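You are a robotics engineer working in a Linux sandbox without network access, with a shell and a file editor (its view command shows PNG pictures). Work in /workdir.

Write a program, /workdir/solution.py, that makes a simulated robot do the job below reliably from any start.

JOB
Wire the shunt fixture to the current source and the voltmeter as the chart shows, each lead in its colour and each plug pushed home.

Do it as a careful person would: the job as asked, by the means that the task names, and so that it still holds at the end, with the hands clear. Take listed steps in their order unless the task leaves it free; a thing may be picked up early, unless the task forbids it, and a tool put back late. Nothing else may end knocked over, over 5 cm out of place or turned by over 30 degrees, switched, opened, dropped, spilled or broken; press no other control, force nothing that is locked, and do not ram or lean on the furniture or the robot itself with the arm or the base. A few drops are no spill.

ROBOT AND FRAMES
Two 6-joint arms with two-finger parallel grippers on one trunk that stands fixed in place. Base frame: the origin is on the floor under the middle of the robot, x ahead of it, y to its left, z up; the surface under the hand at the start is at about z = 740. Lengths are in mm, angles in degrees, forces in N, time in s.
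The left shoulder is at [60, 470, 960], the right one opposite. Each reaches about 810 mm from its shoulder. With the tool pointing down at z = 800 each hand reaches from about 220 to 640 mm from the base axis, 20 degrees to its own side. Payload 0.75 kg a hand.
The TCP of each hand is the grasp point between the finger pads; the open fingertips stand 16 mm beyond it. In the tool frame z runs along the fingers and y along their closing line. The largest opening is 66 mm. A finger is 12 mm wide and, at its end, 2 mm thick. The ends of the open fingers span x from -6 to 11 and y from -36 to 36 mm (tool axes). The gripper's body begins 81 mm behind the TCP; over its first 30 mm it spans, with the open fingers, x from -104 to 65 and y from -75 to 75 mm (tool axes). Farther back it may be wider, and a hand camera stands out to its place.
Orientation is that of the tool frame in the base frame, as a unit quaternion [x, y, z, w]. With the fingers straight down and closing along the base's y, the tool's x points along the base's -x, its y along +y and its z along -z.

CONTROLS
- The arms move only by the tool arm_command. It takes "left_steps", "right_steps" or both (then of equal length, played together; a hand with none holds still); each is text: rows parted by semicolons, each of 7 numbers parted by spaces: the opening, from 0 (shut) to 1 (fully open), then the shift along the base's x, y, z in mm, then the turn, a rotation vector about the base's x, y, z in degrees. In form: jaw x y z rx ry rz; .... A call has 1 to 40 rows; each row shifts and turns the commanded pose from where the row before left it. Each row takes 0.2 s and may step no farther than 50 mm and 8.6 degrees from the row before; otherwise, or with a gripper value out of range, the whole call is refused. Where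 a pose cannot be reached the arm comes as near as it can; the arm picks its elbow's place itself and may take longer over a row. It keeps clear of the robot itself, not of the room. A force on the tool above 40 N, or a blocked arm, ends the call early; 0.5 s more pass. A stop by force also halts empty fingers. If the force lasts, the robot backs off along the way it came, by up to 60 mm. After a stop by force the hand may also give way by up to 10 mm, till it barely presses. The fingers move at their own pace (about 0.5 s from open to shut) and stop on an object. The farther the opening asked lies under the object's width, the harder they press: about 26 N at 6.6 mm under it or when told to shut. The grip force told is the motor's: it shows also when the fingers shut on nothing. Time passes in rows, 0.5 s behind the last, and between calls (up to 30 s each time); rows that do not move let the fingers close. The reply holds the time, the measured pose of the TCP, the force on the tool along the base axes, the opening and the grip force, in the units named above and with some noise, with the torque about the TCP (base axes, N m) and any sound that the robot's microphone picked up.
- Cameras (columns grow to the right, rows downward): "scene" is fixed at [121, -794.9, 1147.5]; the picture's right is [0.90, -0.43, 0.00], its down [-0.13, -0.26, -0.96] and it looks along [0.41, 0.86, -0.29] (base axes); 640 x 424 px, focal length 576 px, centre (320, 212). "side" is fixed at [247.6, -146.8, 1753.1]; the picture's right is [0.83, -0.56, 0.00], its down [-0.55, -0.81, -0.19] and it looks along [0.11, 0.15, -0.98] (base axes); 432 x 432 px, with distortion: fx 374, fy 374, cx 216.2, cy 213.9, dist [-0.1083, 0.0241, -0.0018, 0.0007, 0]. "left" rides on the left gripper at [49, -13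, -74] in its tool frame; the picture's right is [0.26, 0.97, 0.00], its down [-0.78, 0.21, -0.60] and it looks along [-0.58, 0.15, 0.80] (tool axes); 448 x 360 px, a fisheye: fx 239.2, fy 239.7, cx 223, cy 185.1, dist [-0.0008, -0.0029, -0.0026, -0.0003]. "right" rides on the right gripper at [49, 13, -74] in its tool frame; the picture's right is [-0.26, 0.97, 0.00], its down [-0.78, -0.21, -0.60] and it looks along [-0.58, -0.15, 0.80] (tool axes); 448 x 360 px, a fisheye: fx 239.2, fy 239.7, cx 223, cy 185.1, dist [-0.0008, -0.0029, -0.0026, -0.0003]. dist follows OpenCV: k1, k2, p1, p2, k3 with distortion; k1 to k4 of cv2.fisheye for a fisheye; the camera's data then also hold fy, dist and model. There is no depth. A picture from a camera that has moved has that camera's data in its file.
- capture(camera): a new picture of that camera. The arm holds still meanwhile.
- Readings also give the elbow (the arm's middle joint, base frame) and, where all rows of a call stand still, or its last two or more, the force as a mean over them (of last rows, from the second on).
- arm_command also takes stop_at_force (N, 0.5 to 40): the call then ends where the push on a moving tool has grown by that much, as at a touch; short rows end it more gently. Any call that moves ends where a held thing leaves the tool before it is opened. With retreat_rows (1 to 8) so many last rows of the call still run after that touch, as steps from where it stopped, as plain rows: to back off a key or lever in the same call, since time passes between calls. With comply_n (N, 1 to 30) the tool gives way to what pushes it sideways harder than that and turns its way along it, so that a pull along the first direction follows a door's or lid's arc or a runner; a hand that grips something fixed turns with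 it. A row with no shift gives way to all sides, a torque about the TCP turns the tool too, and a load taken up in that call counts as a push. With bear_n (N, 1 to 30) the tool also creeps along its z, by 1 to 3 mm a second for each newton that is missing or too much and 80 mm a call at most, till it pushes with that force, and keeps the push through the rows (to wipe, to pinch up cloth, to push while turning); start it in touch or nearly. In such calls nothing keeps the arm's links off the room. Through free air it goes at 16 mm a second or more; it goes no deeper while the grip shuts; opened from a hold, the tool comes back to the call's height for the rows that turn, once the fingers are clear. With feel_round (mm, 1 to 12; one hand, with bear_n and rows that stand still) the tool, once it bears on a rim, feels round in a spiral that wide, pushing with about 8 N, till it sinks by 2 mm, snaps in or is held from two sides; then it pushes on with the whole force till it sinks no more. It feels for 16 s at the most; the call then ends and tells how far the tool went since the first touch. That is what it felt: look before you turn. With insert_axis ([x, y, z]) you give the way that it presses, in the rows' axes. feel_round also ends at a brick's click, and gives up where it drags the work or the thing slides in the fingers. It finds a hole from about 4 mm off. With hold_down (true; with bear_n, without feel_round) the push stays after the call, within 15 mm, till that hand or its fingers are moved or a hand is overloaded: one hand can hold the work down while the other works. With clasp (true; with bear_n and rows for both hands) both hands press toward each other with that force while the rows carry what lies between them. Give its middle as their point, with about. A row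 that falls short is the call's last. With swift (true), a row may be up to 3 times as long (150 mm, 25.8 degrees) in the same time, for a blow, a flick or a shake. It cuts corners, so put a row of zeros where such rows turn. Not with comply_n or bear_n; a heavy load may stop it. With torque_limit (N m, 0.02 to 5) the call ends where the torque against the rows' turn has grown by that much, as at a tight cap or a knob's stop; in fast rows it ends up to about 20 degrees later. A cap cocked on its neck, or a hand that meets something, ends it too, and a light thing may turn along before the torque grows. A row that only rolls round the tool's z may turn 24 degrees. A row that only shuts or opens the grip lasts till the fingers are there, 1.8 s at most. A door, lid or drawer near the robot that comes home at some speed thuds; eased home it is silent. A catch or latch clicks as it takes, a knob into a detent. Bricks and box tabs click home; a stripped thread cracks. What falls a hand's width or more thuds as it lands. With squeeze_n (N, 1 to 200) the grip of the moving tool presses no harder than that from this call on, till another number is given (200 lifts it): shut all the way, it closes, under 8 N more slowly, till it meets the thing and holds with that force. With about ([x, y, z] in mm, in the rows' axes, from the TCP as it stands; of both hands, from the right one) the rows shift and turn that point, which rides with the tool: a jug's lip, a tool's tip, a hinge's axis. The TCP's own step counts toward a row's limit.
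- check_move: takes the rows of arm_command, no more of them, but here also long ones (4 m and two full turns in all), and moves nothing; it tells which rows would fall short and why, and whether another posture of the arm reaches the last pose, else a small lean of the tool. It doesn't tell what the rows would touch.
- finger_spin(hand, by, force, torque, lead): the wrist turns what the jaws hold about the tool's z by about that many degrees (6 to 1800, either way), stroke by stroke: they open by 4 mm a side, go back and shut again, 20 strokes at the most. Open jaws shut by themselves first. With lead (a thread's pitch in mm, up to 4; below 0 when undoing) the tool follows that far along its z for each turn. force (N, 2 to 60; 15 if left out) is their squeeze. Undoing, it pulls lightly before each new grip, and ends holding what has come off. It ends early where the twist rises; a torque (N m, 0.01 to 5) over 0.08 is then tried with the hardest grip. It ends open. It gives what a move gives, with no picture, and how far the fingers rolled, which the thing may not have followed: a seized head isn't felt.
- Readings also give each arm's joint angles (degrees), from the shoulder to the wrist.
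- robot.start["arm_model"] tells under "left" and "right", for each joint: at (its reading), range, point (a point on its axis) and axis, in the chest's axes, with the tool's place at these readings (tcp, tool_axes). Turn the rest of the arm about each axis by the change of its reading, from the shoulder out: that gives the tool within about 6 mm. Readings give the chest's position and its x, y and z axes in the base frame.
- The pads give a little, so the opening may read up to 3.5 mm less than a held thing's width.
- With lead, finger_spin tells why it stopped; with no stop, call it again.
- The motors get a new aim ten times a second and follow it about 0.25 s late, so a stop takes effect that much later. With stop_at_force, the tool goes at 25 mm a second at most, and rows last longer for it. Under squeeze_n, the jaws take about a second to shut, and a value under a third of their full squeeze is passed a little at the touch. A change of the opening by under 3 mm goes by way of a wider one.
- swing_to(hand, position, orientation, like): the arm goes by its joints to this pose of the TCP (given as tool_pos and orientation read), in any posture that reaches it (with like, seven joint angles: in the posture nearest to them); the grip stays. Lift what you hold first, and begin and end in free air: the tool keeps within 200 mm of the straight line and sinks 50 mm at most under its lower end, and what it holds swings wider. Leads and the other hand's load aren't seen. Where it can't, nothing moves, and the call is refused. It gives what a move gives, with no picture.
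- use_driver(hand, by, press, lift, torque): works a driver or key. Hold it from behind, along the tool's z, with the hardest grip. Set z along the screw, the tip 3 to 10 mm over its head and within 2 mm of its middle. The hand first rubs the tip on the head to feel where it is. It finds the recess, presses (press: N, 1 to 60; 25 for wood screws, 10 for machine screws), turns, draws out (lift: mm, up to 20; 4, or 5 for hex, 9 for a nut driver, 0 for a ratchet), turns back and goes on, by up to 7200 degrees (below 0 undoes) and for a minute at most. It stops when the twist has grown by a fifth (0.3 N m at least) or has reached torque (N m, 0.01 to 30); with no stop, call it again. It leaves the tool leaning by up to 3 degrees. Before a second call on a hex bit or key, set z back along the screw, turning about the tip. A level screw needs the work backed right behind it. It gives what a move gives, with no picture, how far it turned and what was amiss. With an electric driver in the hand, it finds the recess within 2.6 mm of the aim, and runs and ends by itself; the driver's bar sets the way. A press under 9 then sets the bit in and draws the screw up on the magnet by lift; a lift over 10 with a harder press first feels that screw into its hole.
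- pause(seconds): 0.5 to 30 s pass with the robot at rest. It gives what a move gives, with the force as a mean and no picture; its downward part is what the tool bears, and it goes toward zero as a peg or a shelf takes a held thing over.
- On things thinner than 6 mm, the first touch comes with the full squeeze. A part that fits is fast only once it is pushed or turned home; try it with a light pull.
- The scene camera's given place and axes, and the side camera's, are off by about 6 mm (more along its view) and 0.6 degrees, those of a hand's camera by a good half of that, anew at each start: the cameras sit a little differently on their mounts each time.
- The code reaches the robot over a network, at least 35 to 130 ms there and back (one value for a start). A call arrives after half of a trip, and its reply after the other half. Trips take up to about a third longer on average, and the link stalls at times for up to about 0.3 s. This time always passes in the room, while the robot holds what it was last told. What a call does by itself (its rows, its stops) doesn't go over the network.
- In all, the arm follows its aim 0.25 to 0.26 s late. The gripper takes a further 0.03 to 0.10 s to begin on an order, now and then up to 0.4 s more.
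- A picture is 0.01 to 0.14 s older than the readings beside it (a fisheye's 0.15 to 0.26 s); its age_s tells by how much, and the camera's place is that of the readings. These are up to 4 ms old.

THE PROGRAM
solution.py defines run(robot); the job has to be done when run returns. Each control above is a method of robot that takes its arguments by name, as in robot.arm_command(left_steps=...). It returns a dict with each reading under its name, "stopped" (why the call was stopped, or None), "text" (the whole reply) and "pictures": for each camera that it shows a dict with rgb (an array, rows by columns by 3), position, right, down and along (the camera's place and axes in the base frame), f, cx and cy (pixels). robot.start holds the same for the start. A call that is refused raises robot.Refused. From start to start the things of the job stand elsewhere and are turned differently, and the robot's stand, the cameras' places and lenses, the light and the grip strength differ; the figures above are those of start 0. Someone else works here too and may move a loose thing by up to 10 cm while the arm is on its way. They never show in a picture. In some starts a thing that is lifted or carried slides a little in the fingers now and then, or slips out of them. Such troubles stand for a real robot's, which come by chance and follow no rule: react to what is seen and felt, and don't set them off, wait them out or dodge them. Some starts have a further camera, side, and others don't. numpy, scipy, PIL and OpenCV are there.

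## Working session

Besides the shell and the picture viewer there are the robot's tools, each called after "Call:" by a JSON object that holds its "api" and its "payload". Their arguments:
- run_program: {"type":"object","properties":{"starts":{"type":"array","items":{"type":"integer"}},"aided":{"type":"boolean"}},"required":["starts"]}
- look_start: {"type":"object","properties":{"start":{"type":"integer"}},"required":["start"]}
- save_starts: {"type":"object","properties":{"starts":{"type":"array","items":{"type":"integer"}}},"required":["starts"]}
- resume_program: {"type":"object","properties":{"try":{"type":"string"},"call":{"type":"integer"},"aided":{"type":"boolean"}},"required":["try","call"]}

Start 0 reads:
t: 0.0
left_tool_pos: [334.5, 112.2, 993.2]
left_orientation: [0.002, 1.0, 0.008, -0.004]
left_wrist_force: [0.0, 0.5, -0.7]
left_torque: [-0.03, 0.01, 0.02]
left_finger_gap: 66.2
left_grasp_force: 0.1
left_joint angles: [52.5, 19.5, 0.0, 76.3, -0.1, 85.2, 52.3]
left_elbow: [155.7, 346.4, 1222.5]
right_tool_pos: [328.8, -127.3, 993.8]
right_orientation: [-0.002, 1.0, -0.006, -0.004]
right_wrist_force: [-0.1, 0.5, -0.5]
right_torque: [0.01, 0.01, 0.0]
right_finger_gap: 66.2
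right_grasp_force: 0.1
right_joint angles: [51.9, 16.2, 0.0, 81.1, 0.0, 83.6, 51.6]
right_elbow: [148.0, -360.2, 1232.1]
chest position: [-0.2, 0.1, 959.9]
chest axes: [[1.0, 0.0, 0.0], [0.0, 1.0, 0.0], [0.0, 0.0, 1.0]]
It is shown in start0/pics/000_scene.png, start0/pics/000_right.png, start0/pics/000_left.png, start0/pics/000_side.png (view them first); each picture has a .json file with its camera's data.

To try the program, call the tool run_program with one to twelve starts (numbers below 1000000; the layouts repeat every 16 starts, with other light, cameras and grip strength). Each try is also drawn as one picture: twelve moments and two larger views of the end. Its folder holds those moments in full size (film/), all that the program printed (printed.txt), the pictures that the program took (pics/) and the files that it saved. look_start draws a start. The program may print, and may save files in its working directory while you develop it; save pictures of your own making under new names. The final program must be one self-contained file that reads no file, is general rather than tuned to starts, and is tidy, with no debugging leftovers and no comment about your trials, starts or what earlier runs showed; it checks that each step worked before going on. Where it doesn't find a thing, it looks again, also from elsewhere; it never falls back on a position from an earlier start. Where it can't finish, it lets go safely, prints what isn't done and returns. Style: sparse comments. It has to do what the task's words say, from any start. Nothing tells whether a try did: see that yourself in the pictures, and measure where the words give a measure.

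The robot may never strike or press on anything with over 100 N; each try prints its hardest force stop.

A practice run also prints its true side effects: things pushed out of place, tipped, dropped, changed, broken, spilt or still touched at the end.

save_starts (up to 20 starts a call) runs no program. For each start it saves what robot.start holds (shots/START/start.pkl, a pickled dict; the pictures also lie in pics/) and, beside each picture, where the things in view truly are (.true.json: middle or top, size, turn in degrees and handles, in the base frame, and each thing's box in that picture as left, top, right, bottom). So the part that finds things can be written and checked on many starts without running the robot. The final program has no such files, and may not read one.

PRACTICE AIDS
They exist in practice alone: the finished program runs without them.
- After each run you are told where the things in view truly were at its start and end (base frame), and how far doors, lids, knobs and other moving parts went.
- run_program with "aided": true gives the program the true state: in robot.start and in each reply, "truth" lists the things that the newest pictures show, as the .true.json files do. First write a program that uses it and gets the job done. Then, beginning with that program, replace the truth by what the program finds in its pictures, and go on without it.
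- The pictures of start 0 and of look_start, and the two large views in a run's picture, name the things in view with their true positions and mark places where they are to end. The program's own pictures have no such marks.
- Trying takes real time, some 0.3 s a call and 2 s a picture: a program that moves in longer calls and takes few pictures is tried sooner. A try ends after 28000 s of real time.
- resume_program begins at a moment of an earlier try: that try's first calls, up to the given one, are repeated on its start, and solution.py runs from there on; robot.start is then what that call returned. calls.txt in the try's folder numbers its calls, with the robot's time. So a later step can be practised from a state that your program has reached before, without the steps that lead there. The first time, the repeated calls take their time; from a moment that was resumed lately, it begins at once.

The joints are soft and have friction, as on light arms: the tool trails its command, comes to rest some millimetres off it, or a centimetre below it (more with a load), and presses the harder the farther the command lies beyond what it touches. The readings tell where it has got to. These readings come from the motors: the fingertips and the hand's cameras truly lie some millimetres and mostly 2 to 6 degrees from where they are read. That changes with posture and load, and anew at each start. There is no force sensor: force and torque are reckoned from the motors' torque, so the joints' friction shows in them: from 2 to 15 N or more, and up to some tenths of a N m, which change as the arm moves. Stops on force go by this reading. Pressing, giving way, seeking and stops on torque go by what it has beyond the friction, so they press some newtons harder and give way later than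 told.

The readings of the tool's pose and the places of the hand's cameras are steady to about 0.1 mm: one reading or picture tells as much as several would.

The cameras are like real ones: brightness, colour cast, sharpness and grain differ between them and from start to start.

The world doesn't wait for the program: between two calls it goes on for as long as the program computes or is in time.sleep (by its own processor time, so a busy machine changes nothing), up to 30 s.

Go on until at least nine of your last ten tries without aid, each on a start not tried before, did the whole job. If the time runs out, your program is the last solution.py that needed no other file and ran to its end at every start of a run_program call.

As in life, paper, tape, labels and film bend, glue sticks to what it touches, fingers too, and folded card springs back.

```bash
cd /workdir; ls -laR . | head -50; nproc; free -g; python3 -c "import cv2, numpy, scipy; print(cv2.__version__, numpy.__version__, scipy.__version__)"; pip list 2>/dev/null | head -50
```

```text
.:
total 16
drwxr-xr-x  4 agent agent 4096 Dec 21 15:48 .
drwxr-xr-x 22 root  root  4096 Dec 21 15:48 ..
drwxr-xr-x  2 agent agent 4096 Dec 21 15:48 pics
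drwxr-xr-x  3 agent agent 4096 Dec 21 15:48 start0

./pics:
total 8
drwxr-xr-x 2 agent agent 4096 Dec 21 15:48 .
drwxr-xr-x 4 agent agent 4096 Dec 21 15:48 ..

./start0:
total 12
drwxr-xr-x 3 agent agent 4096 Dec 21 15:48 .
drwxr-xr-x 4 agent agent 4096 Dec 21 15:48 ..
drwxr-xr-x 2 agent agent 4096 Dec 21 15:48 pics

./start0/pics:
total 1212
drwxr-xr-x 2 agent agent   4096 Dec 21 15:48 .
drwxr-xr-x 3 agent agent   4096 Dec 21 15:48 ..
-rw-r--r-- 1 agent agent    273 Jan  1  1970 000_left.json
-rw-r--r-- 1 agent agent 241549 Jan  1  1970 000_left.png
-rw-r--r-- 1 agent agent    278 Jan  1  1970 000_right.json
-rw-r--r-- 1 agent agent 245256 Jan  1  1970 000_right.png
-rw-r--r-- 1 agent agent    197 Jan  1  1970 000_scene.json
-rw-r--r-- 1 agent agent 419753 Jan  1  1970 000_scene.png
-rw-r--r-- 1 agent agent    275 Jan  1  1970 000_side.json
-rw-r--r-- 1 agent agent 305249 Jan  1  1970 000_side.png
2
               total        used        free      shared  buff/cache   available
Mem:               3           0           3           0           0           3
Swap:              0           0           0
4.12.0 2.3.5 1.16.1
```

View /workdir/start0/pics/000_scene.png

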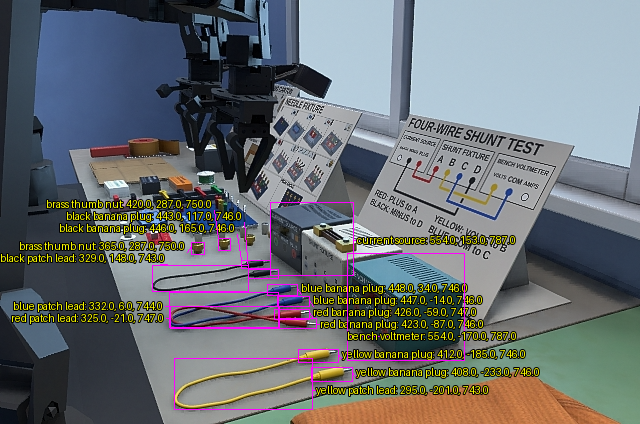

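View /workdir/start0/pics/000_right.png

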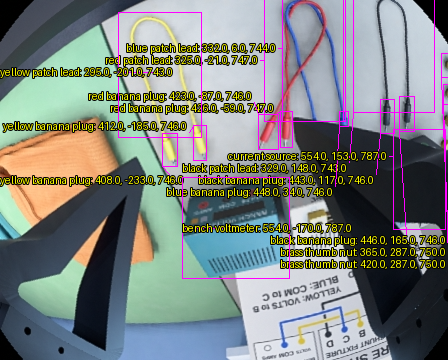

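View /workdir/start0/pics/000_left.png

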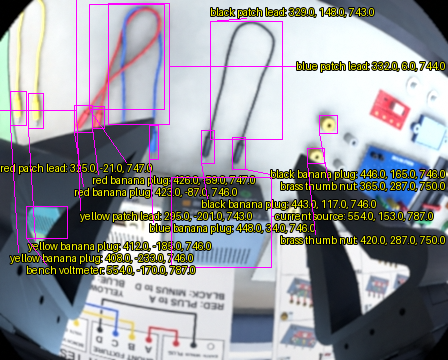

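View /workdir/start0/pics/000_side.png

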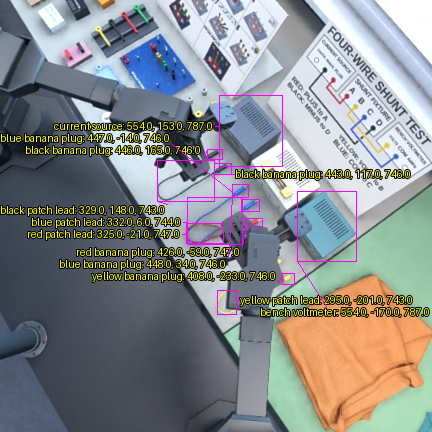

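Call:
{"api": "save_starts", "payload": {"starts": [0,1,2,3,4,5,6,7,8,9,10,11,12,13,14,15]}}

```text
shots/0: start.pkl, pics/000_scene.true.json, pics/000_right.true.json, pics/000_left.true.json, pics/000_side.true.json
shots/1: start.pkl, pics/000_scene.true.json, pics/000_right.true.json, pics/000_left.true.json, pics/000_side.true.json
shots/2: start.pkl, pics/000_scene.true.json, pics/000_right.true.json, pics/000_left.true.json, pics/000_side.true.json
shots/3: start.pkl, pics/000_scene.true.json, pics/000_right.true.json, pics/000_left.true.json, pics/000_side.true.json
shots/4: start.pkl, pics/000_scene.true.json, pics/000_right.true.json, pics/000_left.true.json, pics/000_side.true.json
shots/5: start.pkl, pics/000_scene.true.json, pics/000_right.true.json, pics/000_left.true.json, pics/000_side.true.json
shots/6: start.pkl, pics/000_scene.true.json, pics/000_right.true.json, pics/000_left.true.json, pics/000_side.true.json
shots/7: start.pkl, pics/000_scene.true.json, pics/000_right.true.json, pics/000_left.true.json, pics/000_side.true.json
shots/8: start.pkl, pics/000_scene.true.json, pics/000_right.true.json, pics/000_left.true.json, pics/000_side.true.json
shots/9: start.pkl, pics/000_scene.true.json, pics/000_right.true.json, pics/000_left.true.json, pics/000_side.true.json
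shots/10: start.pkl, pics/000_scene.true.json, pics/000_right.true.json, pics/000_left.true.json, pics/000_side.true.json
shots/11: start.pkl, pics/000_scene.true.json, pics/000_right.true.json, pics/000_left.true.json, pics/000_side.true.json
shots/12: start.pkl, pics/000_scene.true.json, pics/000_right.true.json, pics/000_left.true.json, pics/000_side.true.json
shots/13: start.pkl, pics/000_scene.true.json, pics/000_right.true.json, pics/000_left.true.json, pics/000_side.true.json
shots/14: start.pkl, pics/000_scene.true.json, pics/000_right.true.json, pics/000_left.true.json, pics/000_side.true.json
shots/15: start.pkl, pics/000_scene.true.json, pics/000_right.true.json, pics/000_left.true.json, pics/000_side.true.json
```

```bash
cd /workdir; cat shots/0/pics/000_scene.true.json; echo; python3 -c "
import pickle
s=pickle.load(open('shots/0/start.pkl','rb'))
for k,v in s.items():
    if k=='pictures':
        for c,p in v.items(): print(c,{a:(b if a!='rgb' else b.shape) for a,b in p.items()})
    else: print(k,':',v)
"
```

```text
{"time_s": 0.0, "things": [{"name": "red patch lead", "centre": [325.0, -21.0, 747.0], "corners": [[269.0, 26.0, 750.0], [254.0, -1.0, 746.0], [402.0, -72.0, 746.0], [400.0, -52.0, 746.0]], "top_z": 750.0, "box": [170, 306, 279, 328]}, {"name": "red banana plug", "centre": [426.0, -59.0, 747.0], "size": [12.0, 12.0, 56.0], "yaw": 75.0, "tilt": 93, "foot_top_z": [738.0, 755.0], "box": [274, 309, 309, 319]}, {"name": "red banana plug", "centre": [423.0, -87.0, 746.0], "size": [12.0, 12.0, 56.0], "yaw": 54.0, "tilt": 90, "foot_top_z": [739.0, 753.0], "box": [279, 318, 316, 328]}, {"name": "black patch lead", "centre": [329.0, 148.0, 743.0], "corners": [[262.0, 172.0, 742.0], [259.0, 131.0, 742.0], [417.0, 119.0, 746.0], [420.0, 167.0, 746.0]],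 "top_z": 746.0, "box": [152, 265, 248, 291]}, {"name": "black banana plug", "centre": [446.0, 165.0, 746.0], "size": [12.0, 12.0, 56.0], "yaw": -94.0, "tilt": 90, "foot_top_z": [740.0, 752.0], "box": [241, 260, 270, 268]}, {"name": "black banana plug", "centre": [443.0, 117.0, 746.0], "size": [12.0, 12.0, 56.0], "yaw": -94.0, "tilt": 90, "foot_top_z": [740.0, 752.0], "box": [248, 269, 278, 278]}, {"name": "yellow patch lead", "centre": [295.0, -201.0, 743.0], "corners": [[230.0, -177.0, 742.0], [221.0, -213.0, 742.0], [382.0, -231.0, 746.0], [386.0, -183.0, 746.0]], "top_z": 746.0, "box": [174, 358, 312, 409]}, {"name": "yellow banana plug", "centre": [412.0, -185.0, 746.0], "size": [12.0, 12.0, 56.0], "yaw": -94.0, "tilt": 90, "foot_top_z": [740.0, 752.0], "box": [298, 349, 338, 362]}, {"name": "yellow banana plug", "centre": [408.0, -233.0, 746.0], "size": [12.0, 12.0, 56.0], "yaw": -94.0, "tilt": 90, "foot_top_z": [740.0, 752.0], "box": [311, 367, 352, 381]}, {"name": "blue patch lead", "centre": [332.0, 6.0, 744.0], "corners": [[422.0, 33.0, 746.0], [258.0, 16.0, 742.0], [258.0, -17.0, 745.0], [421.0, -14.0, 746.0]], "top_z": 746.0, "box": [169, 292, 278, 327]}, {"name": "blue banana plug", "centre": [448.0, 34.0, 746.0], "size": [12.0, 12.0, 56.0], "yaw": -88.0, "tilt": 90, "foot_top_z": [739.0, 753.0], "box": [267, 284, 297, 295]}, {"name": "blue banana plug", "centre": [447.0, -14.0, 746.0], "size": [12.0, 12.0, 56.0], "yaw": -91.0, "tilt": 90, "foot_top_z": [739.0, 753.0], "box": [277, 296, 309, 306]}, {"name": "brass thumb nut", "centre": [365.0, 287.0, 750.0], "size": [24.0, 24.0, 20.0], "yaw": -90.0, "tilt": 0, "foot_top_z": [740.0, 760.0], "box": [191, 242, 204, 254]}, {"name": "current source", "centre": [554.0, 153.0, 787.0], "size": [135.0, 110.0, 95.0],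 "yaw": -86.0, "tilt": 0, "foot_top_z": [740.0, 835.0], "box": [270, 202, 353, 275]}, {"name": "brass thumb nut", "centre": [420.0, 287.0, 750.0], "size": [24.0, 24.0, 20.0], "yaw": -90.0, "tilt": 0, "foot_top_z": [740.0, 760.0], "box": [218, 238, 230, 250]}, {"name": "bench voltmeter", "centre": [554.0, -170.0, 787.0], "size": [135.0, 110.0, 95.0], "yaw": -89.0, "tilt": 0, "foot_top_z": [740.0, 835.0], "box": [347, 253, 464, 360]}]}
stopped : None
text : t: 0.0
left_tool_pos: [334.5, 112.2, 993.2]
left_orientation: [0.002, 1.0, 0.008, -0.004]
left_wrist_force: [0.0, 0.5, -0.7]
left_torque: [-0.03, 0.01, 0.02]
left_finger_gap: 66.2
left_grasp_force: 0.1
left_joint angles: [52.5, 19.5, 0.0, 76.3, -0.1, 85.2, 52.3]
left_elbow: [155.7, 346.4, 1222.5]
right_tool_pos: [328.8, -127.3, 993.8]
right_orientation: [-0.002, 1.0, -0.006, -0.004]
right_wrist_force: [-0.1, 0.5, -0.5]
right_torque: [0.01, 0.01, 0.0]
right_finger_gap: 66.2
right_grasp_force: 0.1
right_joint angles: [51.9, 16.2, 0.0, 81.1, 0.0, 83.6, 51.6]
right_elbow: [148.0, -360.2, 1232.1]
chest position: [-0.2, 0.1, 959.9]
chest axes: [[1.0, 0.0, 0.0], [0.0, 1.0, 0.0], [0.0, 0.0, 1.0]]
t : 0.0
left_tool_pos : [334.5, 112.2, 993.2]
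left_orientation : [0.002, 1.0, 0.008, -0.004]
left_wrist_force : [0.0, 0.5, -0.7]
left_torque : [-0.03, 0.01, 0.02]
left_finger_gap : 66.2
left_grasp_force : 0.1
left_joint angles : [52.5, 19.5, 0.0, 76.3, -0.1, 85.2, 52.3]
left_elbow : [155.7, 346.4, 1222.5]
right_tool_pos : [328.8, -127.3, 993.8]
right_orientation : [-0.002, 1.0, -0.006, -0.004]
right_wrist_force : [-0.1, 0.5, -0.5]
right_torque : [0.01, 0.01, 0.0]
right_finger_gap : 66.2
right_grasp_force : 0.1
right_joint angles : [51.9, 16.2, 0.0, 81.1, 0.0, 83.6, 51.6]
right_elbow : [148.0, -360.2, 1232.1]
chest position : [-0.2, 0.1, 959.9]
chest axes : [[1.0, 0.0, 0.0], [0.0, 1.0, 0.0], [0.0, 0.0, 1.0]]
scene {'position': array([ 121. , -794.9, 1147.5]), 'right': array([ 0.9023, -0.4312,  0.    ]), 'down': array([-0.1264, -0.2645, -0.9561]), 'along': array([ 0.4122,  0.8626, -0.2932]), 'f': 576.1, 'cx': 320.0, 'cy': 212.0, 'age_s': 0.109, 'rgb': (424, 640, 3)}
right {'position': array([ 280.2, -114.2, 1068.6]), 'right': array([ 0.2521,  0.9677, -0.0131]), 'down': array([ 0.7818, -0.1957,  0.5921]), 'along': array([ 0.5703, -0.1594, -0.8058]), 'f': 239.2, 'cx': 223.0, 'cy': 185.1, 'fy': 239.7, 'dist': array([-0.0008, -0.0029, -0.0026, -0.0003]), 'model': 'fisheye', 'age_s': 0.235, 'rgb': (360, 448, 3)}
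left {'position': array([ 286. ,   98.8, 1067.2]), 'right': array([-0.2528,  0.9673,  0.017 ]), 'down': array([0.7817, 0.1939, 0.5927]), 'along': array([ 0.5701,  0.1631, -0.8052]), 'f': 239.2, 'cx': 223.0, 'cy': 185.1, 'fy': 239.7, 'dist': array([-0.0008, -0.0029, -0.0026, -0.0003]), 'model': 'fisheye', 'age_s': 0.222, 'rgb': (360, 448, 3)}
side {'position': array([ 247.6, -146.8, 1753.1]), 'right': array([ 0.8257, -0.5641,  0.    ]), 'down': array([-0.5542, -0.8112, -0.1866]), 'along': array([ 0.1052,  0.154 , -0.9824]), 'f': 374.0, 'cx': 216.2, 'cy': 213.9, 'fy': 374.0, 'dist': array([-0.1083,  0.0241, -0.0018,  0.0007,  0.    ]), 'model': 'radial', 'age_s': 0.054, 'rgb': (432, 432, 3)}
arm_model : {'left': {'at': [52.54, 19.48, 0.0, 76.29, -0.08, 85.25, 52.3], 'range': [[-175.0, 175.0], [-104.0, 70.0], [0.0, 0.0], [2.0, 178.0], [-175.0, 175.0], [-105.0, 126.0], [-175.0, 175.0]], 'point': [[60.0, 470.0, -48.1], [60.0, 470.0, 0.0], [60.0, 470.0, 0.0], [155.0, 346.0, 263.0], [276.0, 188.1, 242.8], [336.6, 109.1, 232.8], [335.5, 110.7, 128.1]], 'axis': [[0.0, 0.0, -1.0], [0.7937, 0.6083, 0.0], [0.0, 0.0, 0.0], [0.7937, 0.6083, 0.0], [-0.6052, 0.7897, 0.1005], [0.7938, 0.6081, 0.0014], [0.0097, -0.0149, 0.9998]], 'slides': [False, False, False, False, False, False, False], 'tcp': [334.7, 112.1, 33.1], 'tool_axes': [[-1.0, 0.0034, 0.0089], [0.0035, 0.9999, 0.0149], [-0.0089, 0.0149, -0.9998]]}, 'right': {'at': [51.89, 16.18, 0.0, 81.11, 0.03, 83.57, 51.65], 'range': [[-175.0, 175.0], [-104.0, 70.0], [0.0, 0.0], [2.0, 178.0], [-175.0, 175.0], [-105.0, 126.0], [-175.0, 175.0]], 'point': [[60.0, -470.0, -48.0], [60.0, -470.0, 0.0], [60.0, -470.0, 0.0], [146.9, -359.2, 271.5], [269.3, -203.1, 246.1], [330.6, -125.1, 233.4], [329.5, -126.3, 128.7]], 'axis': [[0.0, 0.0, 1.0], [-0.7868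, 0.6172, 0.0], [0.0, 0.0, 0.0], [-0.7868, 0.6172, 0.0], [0.6122, 0.7804, -0.127], [-0.7868, 0.6172, 0.0005], [-0.0098, -0.0117, -0.9999]], 'slides': [False, False, False, False, False, False, False], 'tcp': [328.7, -127.4, 33.7], 'tool_axes': [[-1.0, -0.0033, 0.009], [-0.0034, 0.9999, -0.0116], [-0.009, -0.0117, -0.9999]]}}
```

```bash
cd /workdir; mkdir -p v; cat > mont.py <<'E'
import sys,cv2,numpy as np
def mont(ims,cols,out,scale=1,labels=None):
    ims=[cv2.imread(i) if isinstance(i,str) else i for i in ims]
    ims=[cv2.resize(i,None,fx=scale,fy=scale,interpolation=cv2.INTER_CUBIC if scale>1 else cv2.INTER_AREA) for i in ims]
    h=max(i.shape[0] for i in ims);w=max(i.shape[1] for i in ims)
    rows=(len(ims)+cols-1)//cols
    M=np.zeros((rows*h,cols*w,3),np.uint8)
    for k,i in enumerate(ims):
        r,c=divmod(k,cols);M[r*h:r*h+i.shape[0],c*w:c*w+i.shape[1]]=i
        if labels: cv2.putText(M,str(labels[k]),(c*w+4,r*h+16),0,0.55,(0,255,255),2)
    cv2.imwrite(out,M)
E
python3 -c "
from mont import *
mont([f'shots/{i}/pics/000_scene.png' for i in range(6)],2,'v/a.png',labels=list(range(6)))
mont([f'shots/{i}/pics/000_scene.png' for i in range(6,12)],2,'v/b.png',labels=list(range(6,12)))
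mont([f'shots/{i}/pics/000_scene.png' for i in range(12,16)],2,'v/c.png',labels=list(range(12,16)))
"
```

```text
(no output)
```

View /workdir/v/a.png

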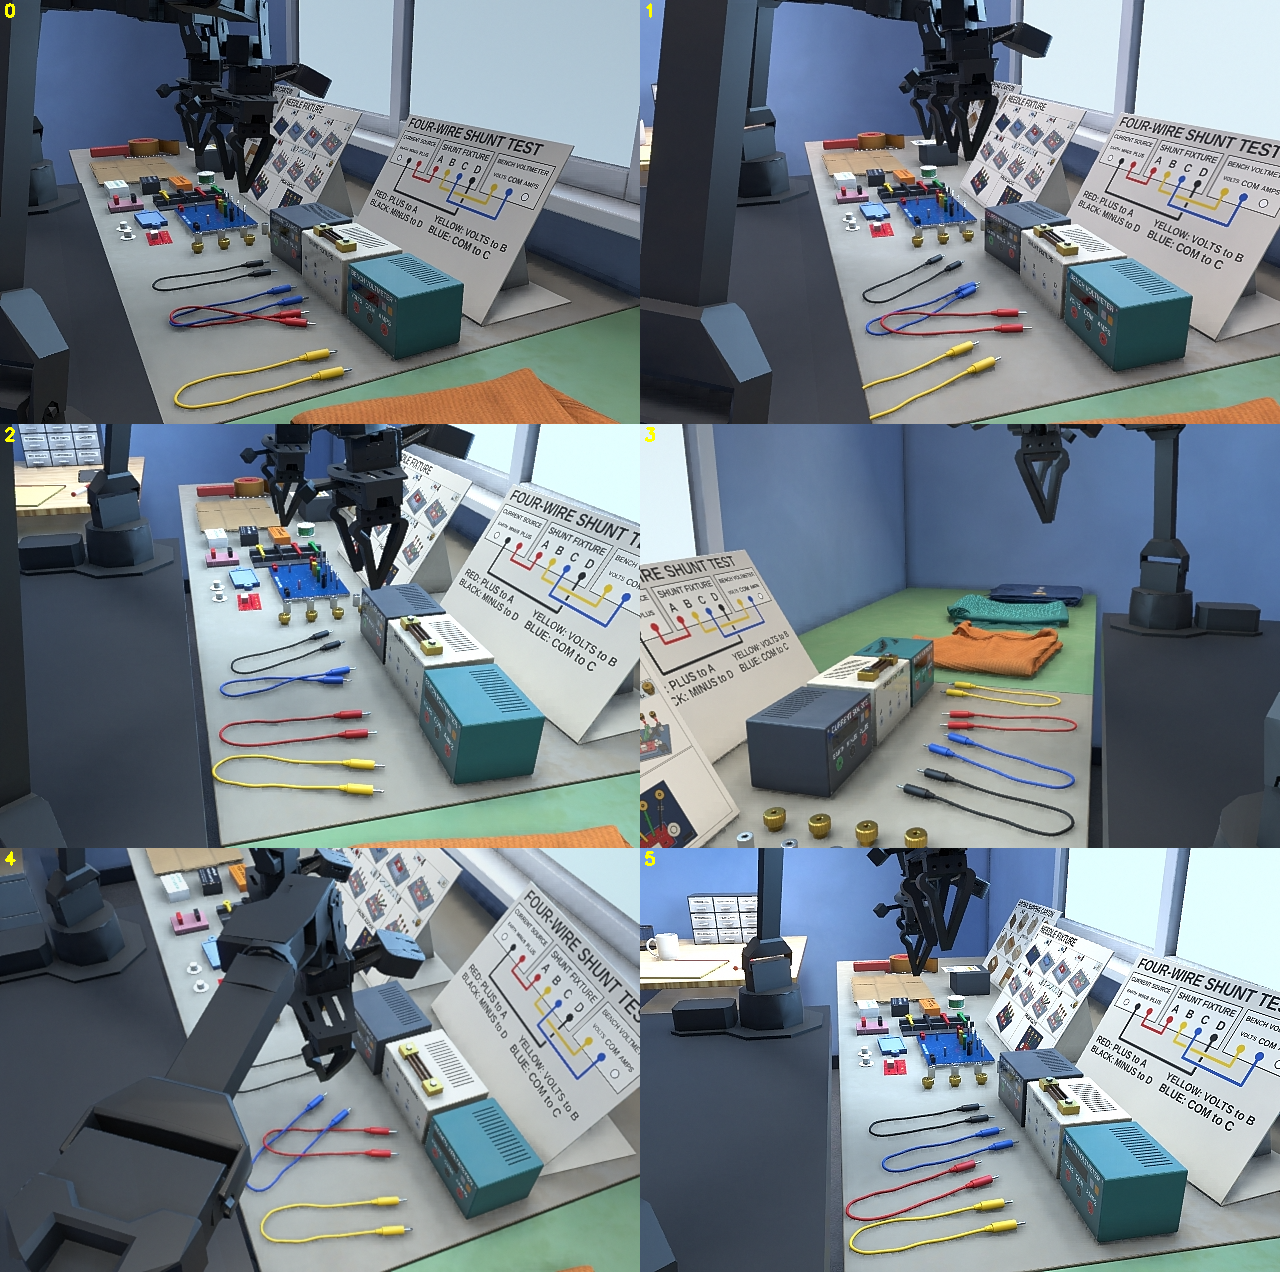

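View /workdir/v/b.png

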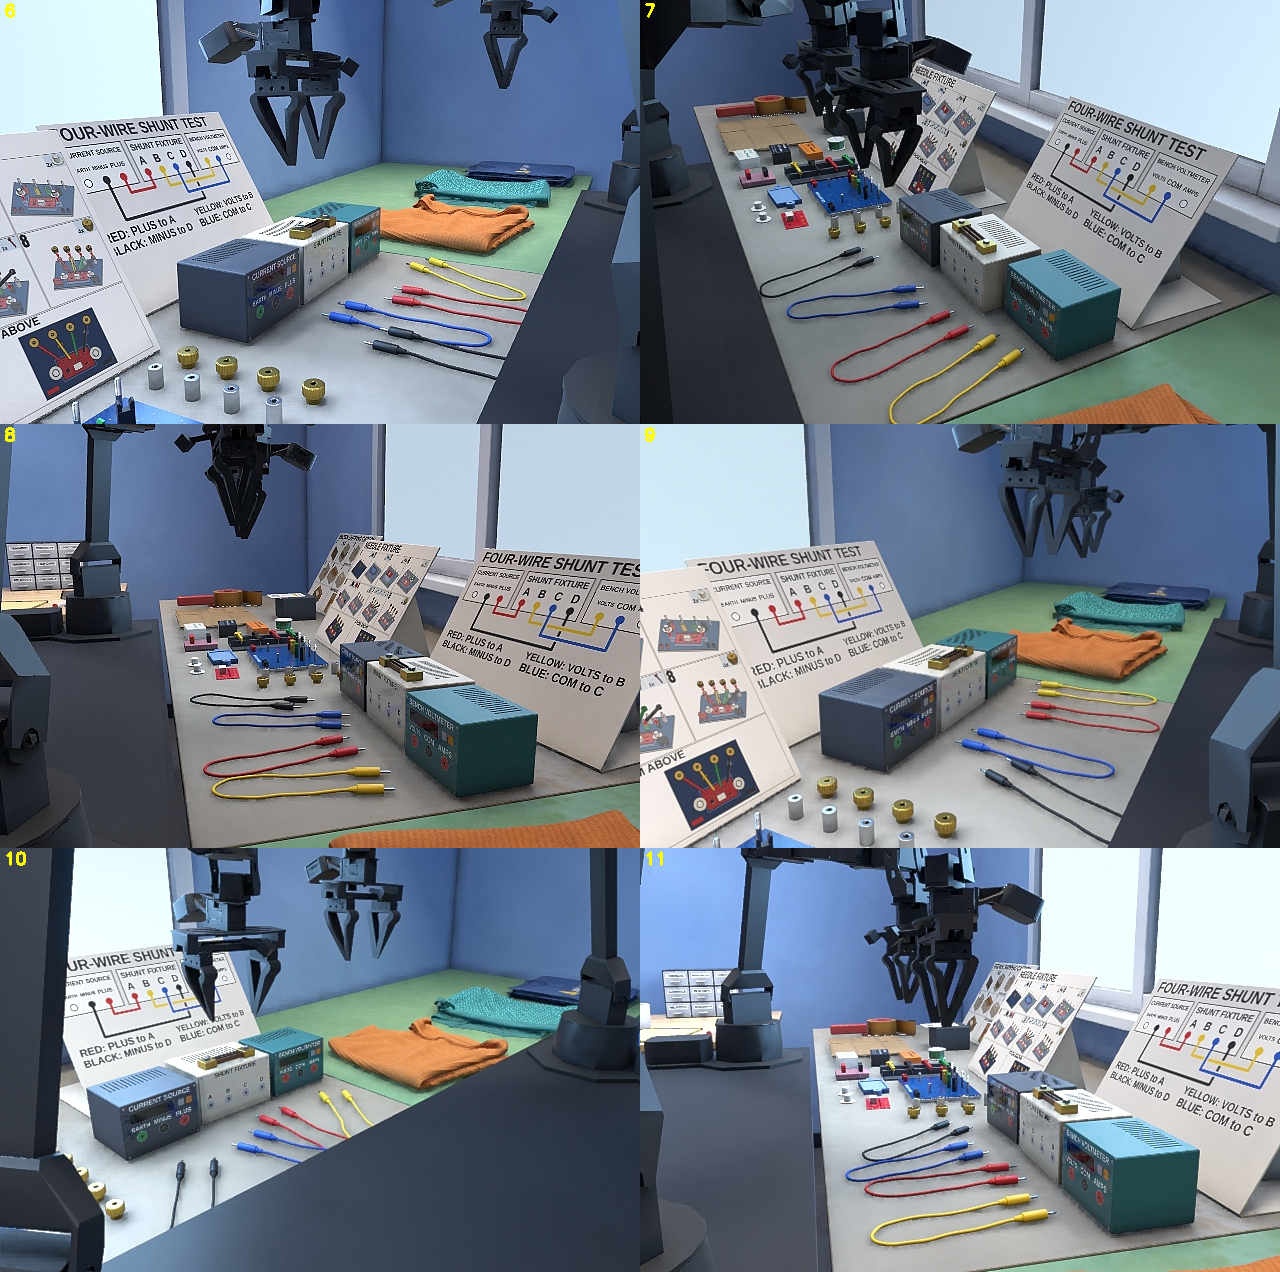

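View /workdir/v/c.png

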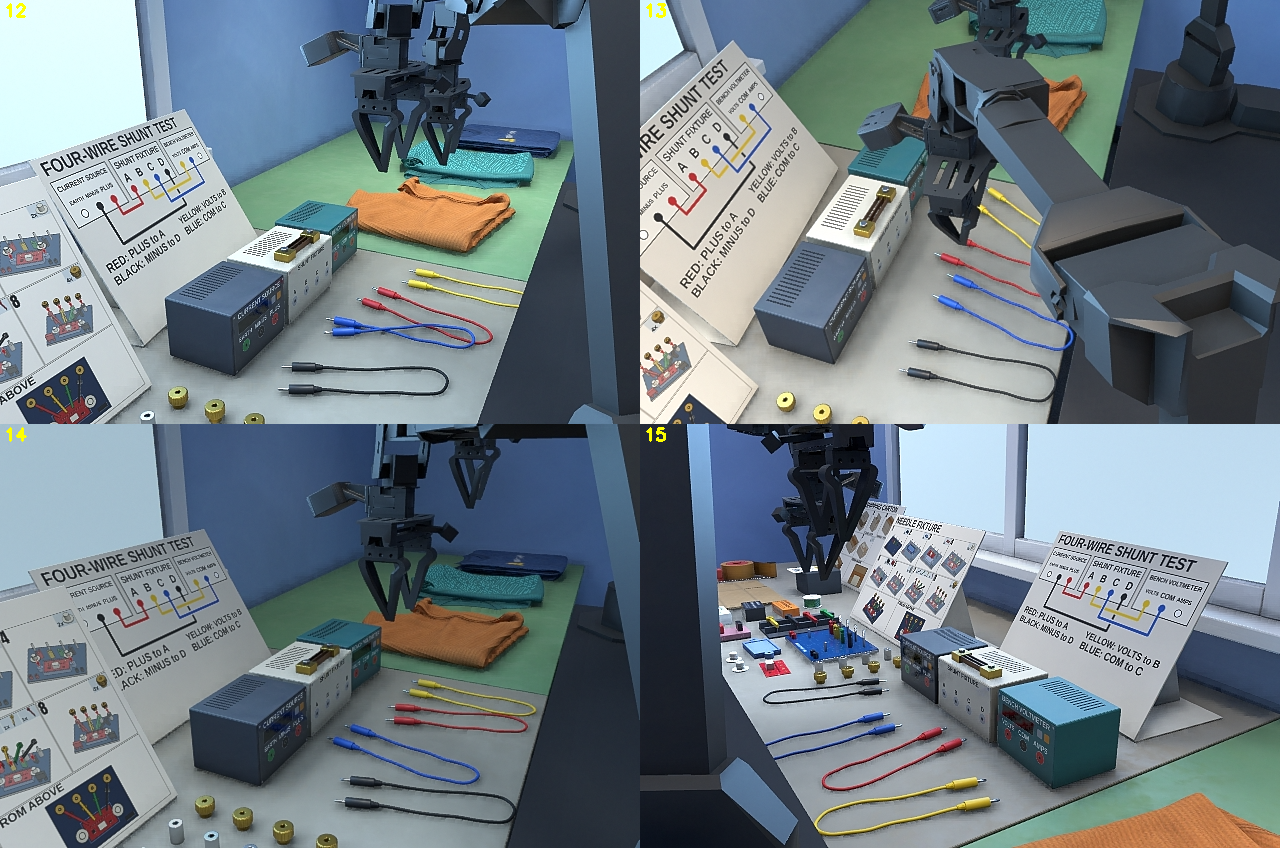

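```bash
cd /workdir; python3 -c "
import json,glob,pickle
for i in range(16):
    T={}
    for f in glob.glob(f'shots/{i}/pics/*.true.json'):
        for t in json.load(open(f))['things']:
            T[(t['name'],tuple(t['centre']))]=t
    s=pickle.load(open(f'shots/{i}/start.pkl','rb'))
    print('==',i,s['left_tool_pos'],s['right_tool_pos'],s['chest position'],list(s['pictures']),s['arm_model']['left']['point'][1], s['pictures']['left']['f'],s['pictures']['left']['rgb'].shape)
    o=[]
    for k in sorted(T):
        t=T[k]
        if 'plug' in k[0]: o.append('%s(%d,%d,%d|%d,%d)'%(k[0][:3],*t['centre'],t['yaw'],t['tilt']))
        elif 'lead' not in k[0] and 'nut' not in k[0]: print('  ',k[0],t['centre'],t.get('size'),t.get('yaw'),end='')
    print();print('  ',' '.join(o))
"
```

```text
== 0 [334.5, 112.2, 993.2] [328.8, -127.3, 993.8] [-0.2, 0.1, 959.9] ['scene', 'right', 'left', 'side'] [60.0, 470.0, 0.0] 239.2 (360, 448, 3)
   bench voltmeter [554.0, -170.0, 787.0] [135.0, 110.0, 95.0] -89.0   current source [554.0, 153.0, 787.0] [135.0, 110.0, 95.0] -86.0
   bla(443,117,746|-94,90) bla(446,165,746|-94,90) blu(447,-14,746|-91,90) blu(448,34,746|-88,90) red(423,-87,746|54,90) red(426,-59,747|75,93) yel(408,-233,746|-94,90) yel(412,-185,746|-94,90)
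== 1 [378.3, 175.4, 993.5] [332.0, -117.7, 1028.5] [0.1, 0.0, 960.0] ['scene', 'right', 'left', 'side'] [60.0, 470.0, 0.0] 239.2 (360, 448, 3)
   current source [548.0, 155.0, 787.0] [135.0, 110.0, 95.0] -82.0
   bla(379,194,746|-58,90) bla(404,154,746|-58,90) blu(394,41,746|-59,90) blu(399,58,746|-68,90) red(418,-94,746|-105,90) red(430,-49,746|-107,90) yel(332,-123,746|-72,90) yel(347,-168,746|-72,90)
== 2 [336.0, 108.2, 1014.5] [366.8, -197.2, 1032.5] [-0.0, 0.1, 960.1] ['scene', 'right', 'left', 'side'] [60.0, 470.0, 0.0] 239.2 (360, 448, 3)
   bench voltmeter [543.0, -168.0, 787.0] [135.0, 110.0, 95.0] -93.0   current source [553.0, 145.0, 787.0] [135.0, 110.0, 95.0] -90.0
   bla(422,210,746|-67,90) bla(432,165,746|-70,90) blu(403,43,747|70,94) blu(421,71,746|97,90) red(397,-104,746|-97,90) red(403,-57,746|-97,90) yel(368,-215,746|-110,90) yel(385,-170,746|-110,90)
== 3 [261.1, 125.2, 1086.1] [307.5, -174.2, 1115.5] [-0.2, 0.1, 960.1] ['scene', 'right', 'left', 'side'] [60.0, 470.0, 0.0] 239.2 (360, 448, 3)
   bench voltmeter [553.0, -165.0, 787.0] [135.0, 110.0, 95.0] -90.0   steel pillar [380.0, 340.0, 752.0] [16.0, 16.0, 24.0] -90.0
   bla(389,134,746|-105,90) bla(401,181,746|-105,90) blu(388,15,746|-112,90) blu(406,60,746|-112,90) red(402,-34,746|-79,90) red(412,-81,746|-79,90) yel(441,-232,746|-94,90) yel(445,-184,746|-94,90)
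== 4 [340.2, 93.6, 1023.3] [311.5, -166.4, 1056.6] [-0.1, 0.0, 960.1] ['scene', 'right', 'left', 'side'] [60.0, 470.0, 0.0] 239.2 (360, 448, 3)
   current source [540.0, 97.0, 787.0] [135.0, 110.0, 95.0] -88.0
   bla(428,78,746|-91,90) bla(429,126,746|-91,90) blu(369,8,747|-62,88) blu(397,-38,746|-64,90) red(430,-131,746|-113,90) red(448,-90,746|-115,90) yel(391,-260,746|-107,90) yel(404,-214,746|-107,90)
== 5 [324.6, 139.0, 1028.0] [308.6, -171.2, 1119.3] [0.0, -0.0, 960.0] ['scene', 'right', 'left', 'side'] [60.0, 470.0, 0.0] 239.2 (360, 448, 3)
   current source [548.0, 148.0, 787.0] [135.0, 110.0, 95.0] -88.0   steel pillar [380.0, 340.0, 752.0] [16.0, 16.0, 24.0] -90.0
   bla(428,169,746|-83,90) bla(433,121,746|-83,90) blu(439,70,746|-78,90) blu(449,23,746|-78,90) red(375,-29,746|-72,90) red(390,-74,746|-72,90) yel(391,-132,746|-86,90) yel(394,-180,746|-86,90)
== 6 [414.4, 213.8, 993.9] [266.6, -110.3, 1072.9] [-0.1, -0.0, 960.0] ['scene', 'right', 'left', 'side'] [60.0, 470.0, 0.0] 239.2 (360, 448, 3)
   current source [553.0, 145.0, 787.0] [135.0, 110.0, 95.0] -90.0
   bla(339,99,746|-93,90) bla(341,146,746|-93,90) blu(428,42,746|-91,90) blu(429,90,746|-91,90) red(375,-11,746|-88,90) red(377,-59,746|-88,90) yel(384,-218,746|-116,90) yel(405,-175,746|-116,90)
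== 7 [331.3, 120.8, 1044.2] [320.3, -148.6, 1044.3] [-0.0, -0.1, 959.9] ['scene', 'right', 'left', 'side'] [60.0, 470.0, 0.0] 239.2 (360, 448, 3)
   current source [537.0, 150.0, 787.0] [135.0, 110.0, 95.0] -87.0   shunt fixture [553.0, -10.0, 797.0] [155.0, 110.0, 114.0] -90.0
   bla(377,202,746|-78,90) bla(387,155,746|-78,90) blu(404,-16,746|-108,90) blu(419,30,746|-108,90) red(434,-69,746|-81,90) red(442,-116,746|-81,90) yel(467,-156,746|-74,90) yel(480,-202,746|-74,90)
== 8 [317.5, 153.5, 1050.9] [269.1, -102.4, 1076.5] [0.0, 0.1, 959.9] ['scene', 'right', 'left', 'side'] [60.0, 470.0, 0.0] 239.2 (360, 448, 3)
   current source [553.0, 145.0, 787.0] [135.0, 110.0, 95.0] -90.0   steel pillar [380.0, 340.0, 752.0] [16.0, 16.0, 24.0] -90.0
   bla(377,142,746|-118,90) bla(410,172,746|-114,90) blu(428,30,746|-113,90) blu(443,76,746|-110,90) red(410,-30,746|-83,90) red(416,-77,746|-84,90) yel(407,-194,746|-106,90) yel(421,-148,746|-106,90)
== 9 [318.3, 154.1, 1047.4] [365.7, -199.9, 1014.8] [0.1, -0.1, 960.2] ['scene', 'right', 'left', 'side'] [60.0, 470.0, 0.0] 239.2 (360, 448, 3)
   bench voltmeter [553.0, -165.0, 787.0] [135.0, 110.0, 95.0] -90.0   current source [553.0, 145.0, 787.0] [135.0, 110.0, 95.0] -90.0
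   bla(349,110,746|-111,90) bla(366,155,746|-111,90) blu(434,38,746|-91,90) blu(435,86,746|-91,90) red(396,-65,746|-79,90) red(406,-113,746|-79,90) yel(418,-177,746|-76,90) yel(429,-224,746|-76,90)
== 10 [336.3, 106.1, 992.6] [324.8, -137.5, 1040.8] [-0.3, -0.1, 960.0] ['scene', 'right', 'left', 'side'] [60.0, 470.0, 0.0] 239.2 (360, 448, 3)
   current source [534.0, 150.0, 787.0] [135.0, 110.0, 95.0] -88.0   shunt fixture [553.0, -10.0, 797.0] [155.0, 110.0, 114.0] -90.0
   bla(368,133,746|-126,90) bla(396,172,746|-126,90) blu(380,64,746|-69,90) blu(395,19,746|-74,90) red(430,-69,746|-93,90) red(431,-22,746|-82,90) yel(403,-199,746|-118,90) yel(428,-162,746|-114,90)
== 11 [329.9, 126.2, 993.7] [322.7, -142.4, 993.8] [0.1, 0.1, 960.1] ['scene', 'right', 'left', 'side'] [60.0, 470.0, 0.0] 239.2 (360, 448, 3)
   bench voltmeter [553.0, -165.0, 787.0] [135.0, 110.0, 95.0] -90.0   current source [549.0, 152.0, 787.0] [135.0, 110.0, 95.0] -85.0
   bla(404,211,746|-57,90) bla(430,170,746|-57,90) blu(405,93,746|-74,90) blu(417,46,746|-74,90) red(435,-60,746|-92,90) red(438,-12,746|-92,90) yel(428,-123,746|-85,90) yel(432,-171,746|-85,90)
== 12 [338.5, 99.9, 1040.5] [326.0, -134.3, 993.9] [-0.1, 0.0, 960.1] ['scene', 'right', 'left', 'side'] [60.0, 470.0, 0.0] 239.2 (360, 448, 3)
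   bench voltmeter [567.0, -169.0, 787.0] [135.0, 110.0, 95.0] -89.0   current source [553.0, 145.0, 787.0] [135.0, 110.0, 95.0] -90.0   shunt fixture [553.0, -10.0, 797.0] [155.0, 110.0, 114.0] -90.0
   bla(408,200,746|-63,90) bla(428,156,746|-64,90) blu(416,52,746|120,90) blu(425,26,747|99,93) red(400,-95,746|-101,90) red(409,-48,746|-101,90) yel(363,-147,746|-88,90) yel(365,-195,746|-88,90)
== 13 [336.7, 104.2, 992.8] [371.1, -190.6, 993.5] [-0.1, 0.1, 960.0] ['scene', 'right', 'left', 'side'] [60.0, 470.0, 0.0] 239.2 (360, 448, 3)
   bench voltmeter [565.0, -167.0, 787.0] [135.0, 110.0, 95.0] -91.0   current source [553.0, 145.0, 787.0] [135.0, 110.0, 95.0] -90.0
   bla(379,188,746|-84,90) bla(384,140,746|-84,90) blu(372,9,746|-101,90) blu(381,56,746|-101,90) red(401,-77,746|-98,90) red(408,-29,746|-98,90) yel(378,-211,746|-118,90) yel(401,-169,746|-118,90)
== 14 [344.8, 71.9, 992.6] [314.0, -160.7, 1100.9] [-0.1, -0.1, 960.0] ['scene', 'right', 'left', 'side'] [60.0, 470.0, 0.0] 239.2 (360, 448, 3)
   current source [553.0, 95.0, 787.0] [135.0, 110.0, 95.0] -90.0
   bla(370,143,746|-74,90) bla(383,96,746|-74,90) blu(439,-33,746|-99,90) blu(446,15,746|-99,90) red(388,-92,746|-73,90) red(402,-138,746|-73,90) yel(397,-251,746|-91,90) yel(398,-203,746|-91,90)
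== 15 [324.5, 138.2, 993.4] [261.0, -123.1, 1085.0] [0.1, -0.1, 960.0] ['scene', 'right', 'left', 'side'] [60.0, 470.0, 0.0] 239.2 (360, 448, 3)
   current source [553.0, 145.0, 787.0] [135.0, 110.0, 95.0] -90.0   steel pillar [380.0, 340.0, 752.0] [16.0, 16.0, 24.0] -90.0
   bla(429,181,746|-108,90) bla(444,227,746|-108,90) blu(384,33,746|-93,90) blu(386,81,746|-93,90) red(440,-18,746|-82,90) red(447,-65,746|-82,90) yel(396,-211,746|-104,90) yel(408,-165,746|-104,90)
```

```bash
cd /workdir; python3 -c "
from mont import *
a=cv2.imread('shots/10/pics/000_scene.png')[170:340,80:380]
b=cv2.imread('shots/6/pics/000_scene.png')[195:365,160:460]
mont([a,b],1,'v/a.png',scale=4)
mont([f'shots/{i}/pics/000_{c}.png' for i in (0,3,7) for c in ('left','right')],2,'v/b.png',scale=1.4)
"
```

```text
(no output)
```

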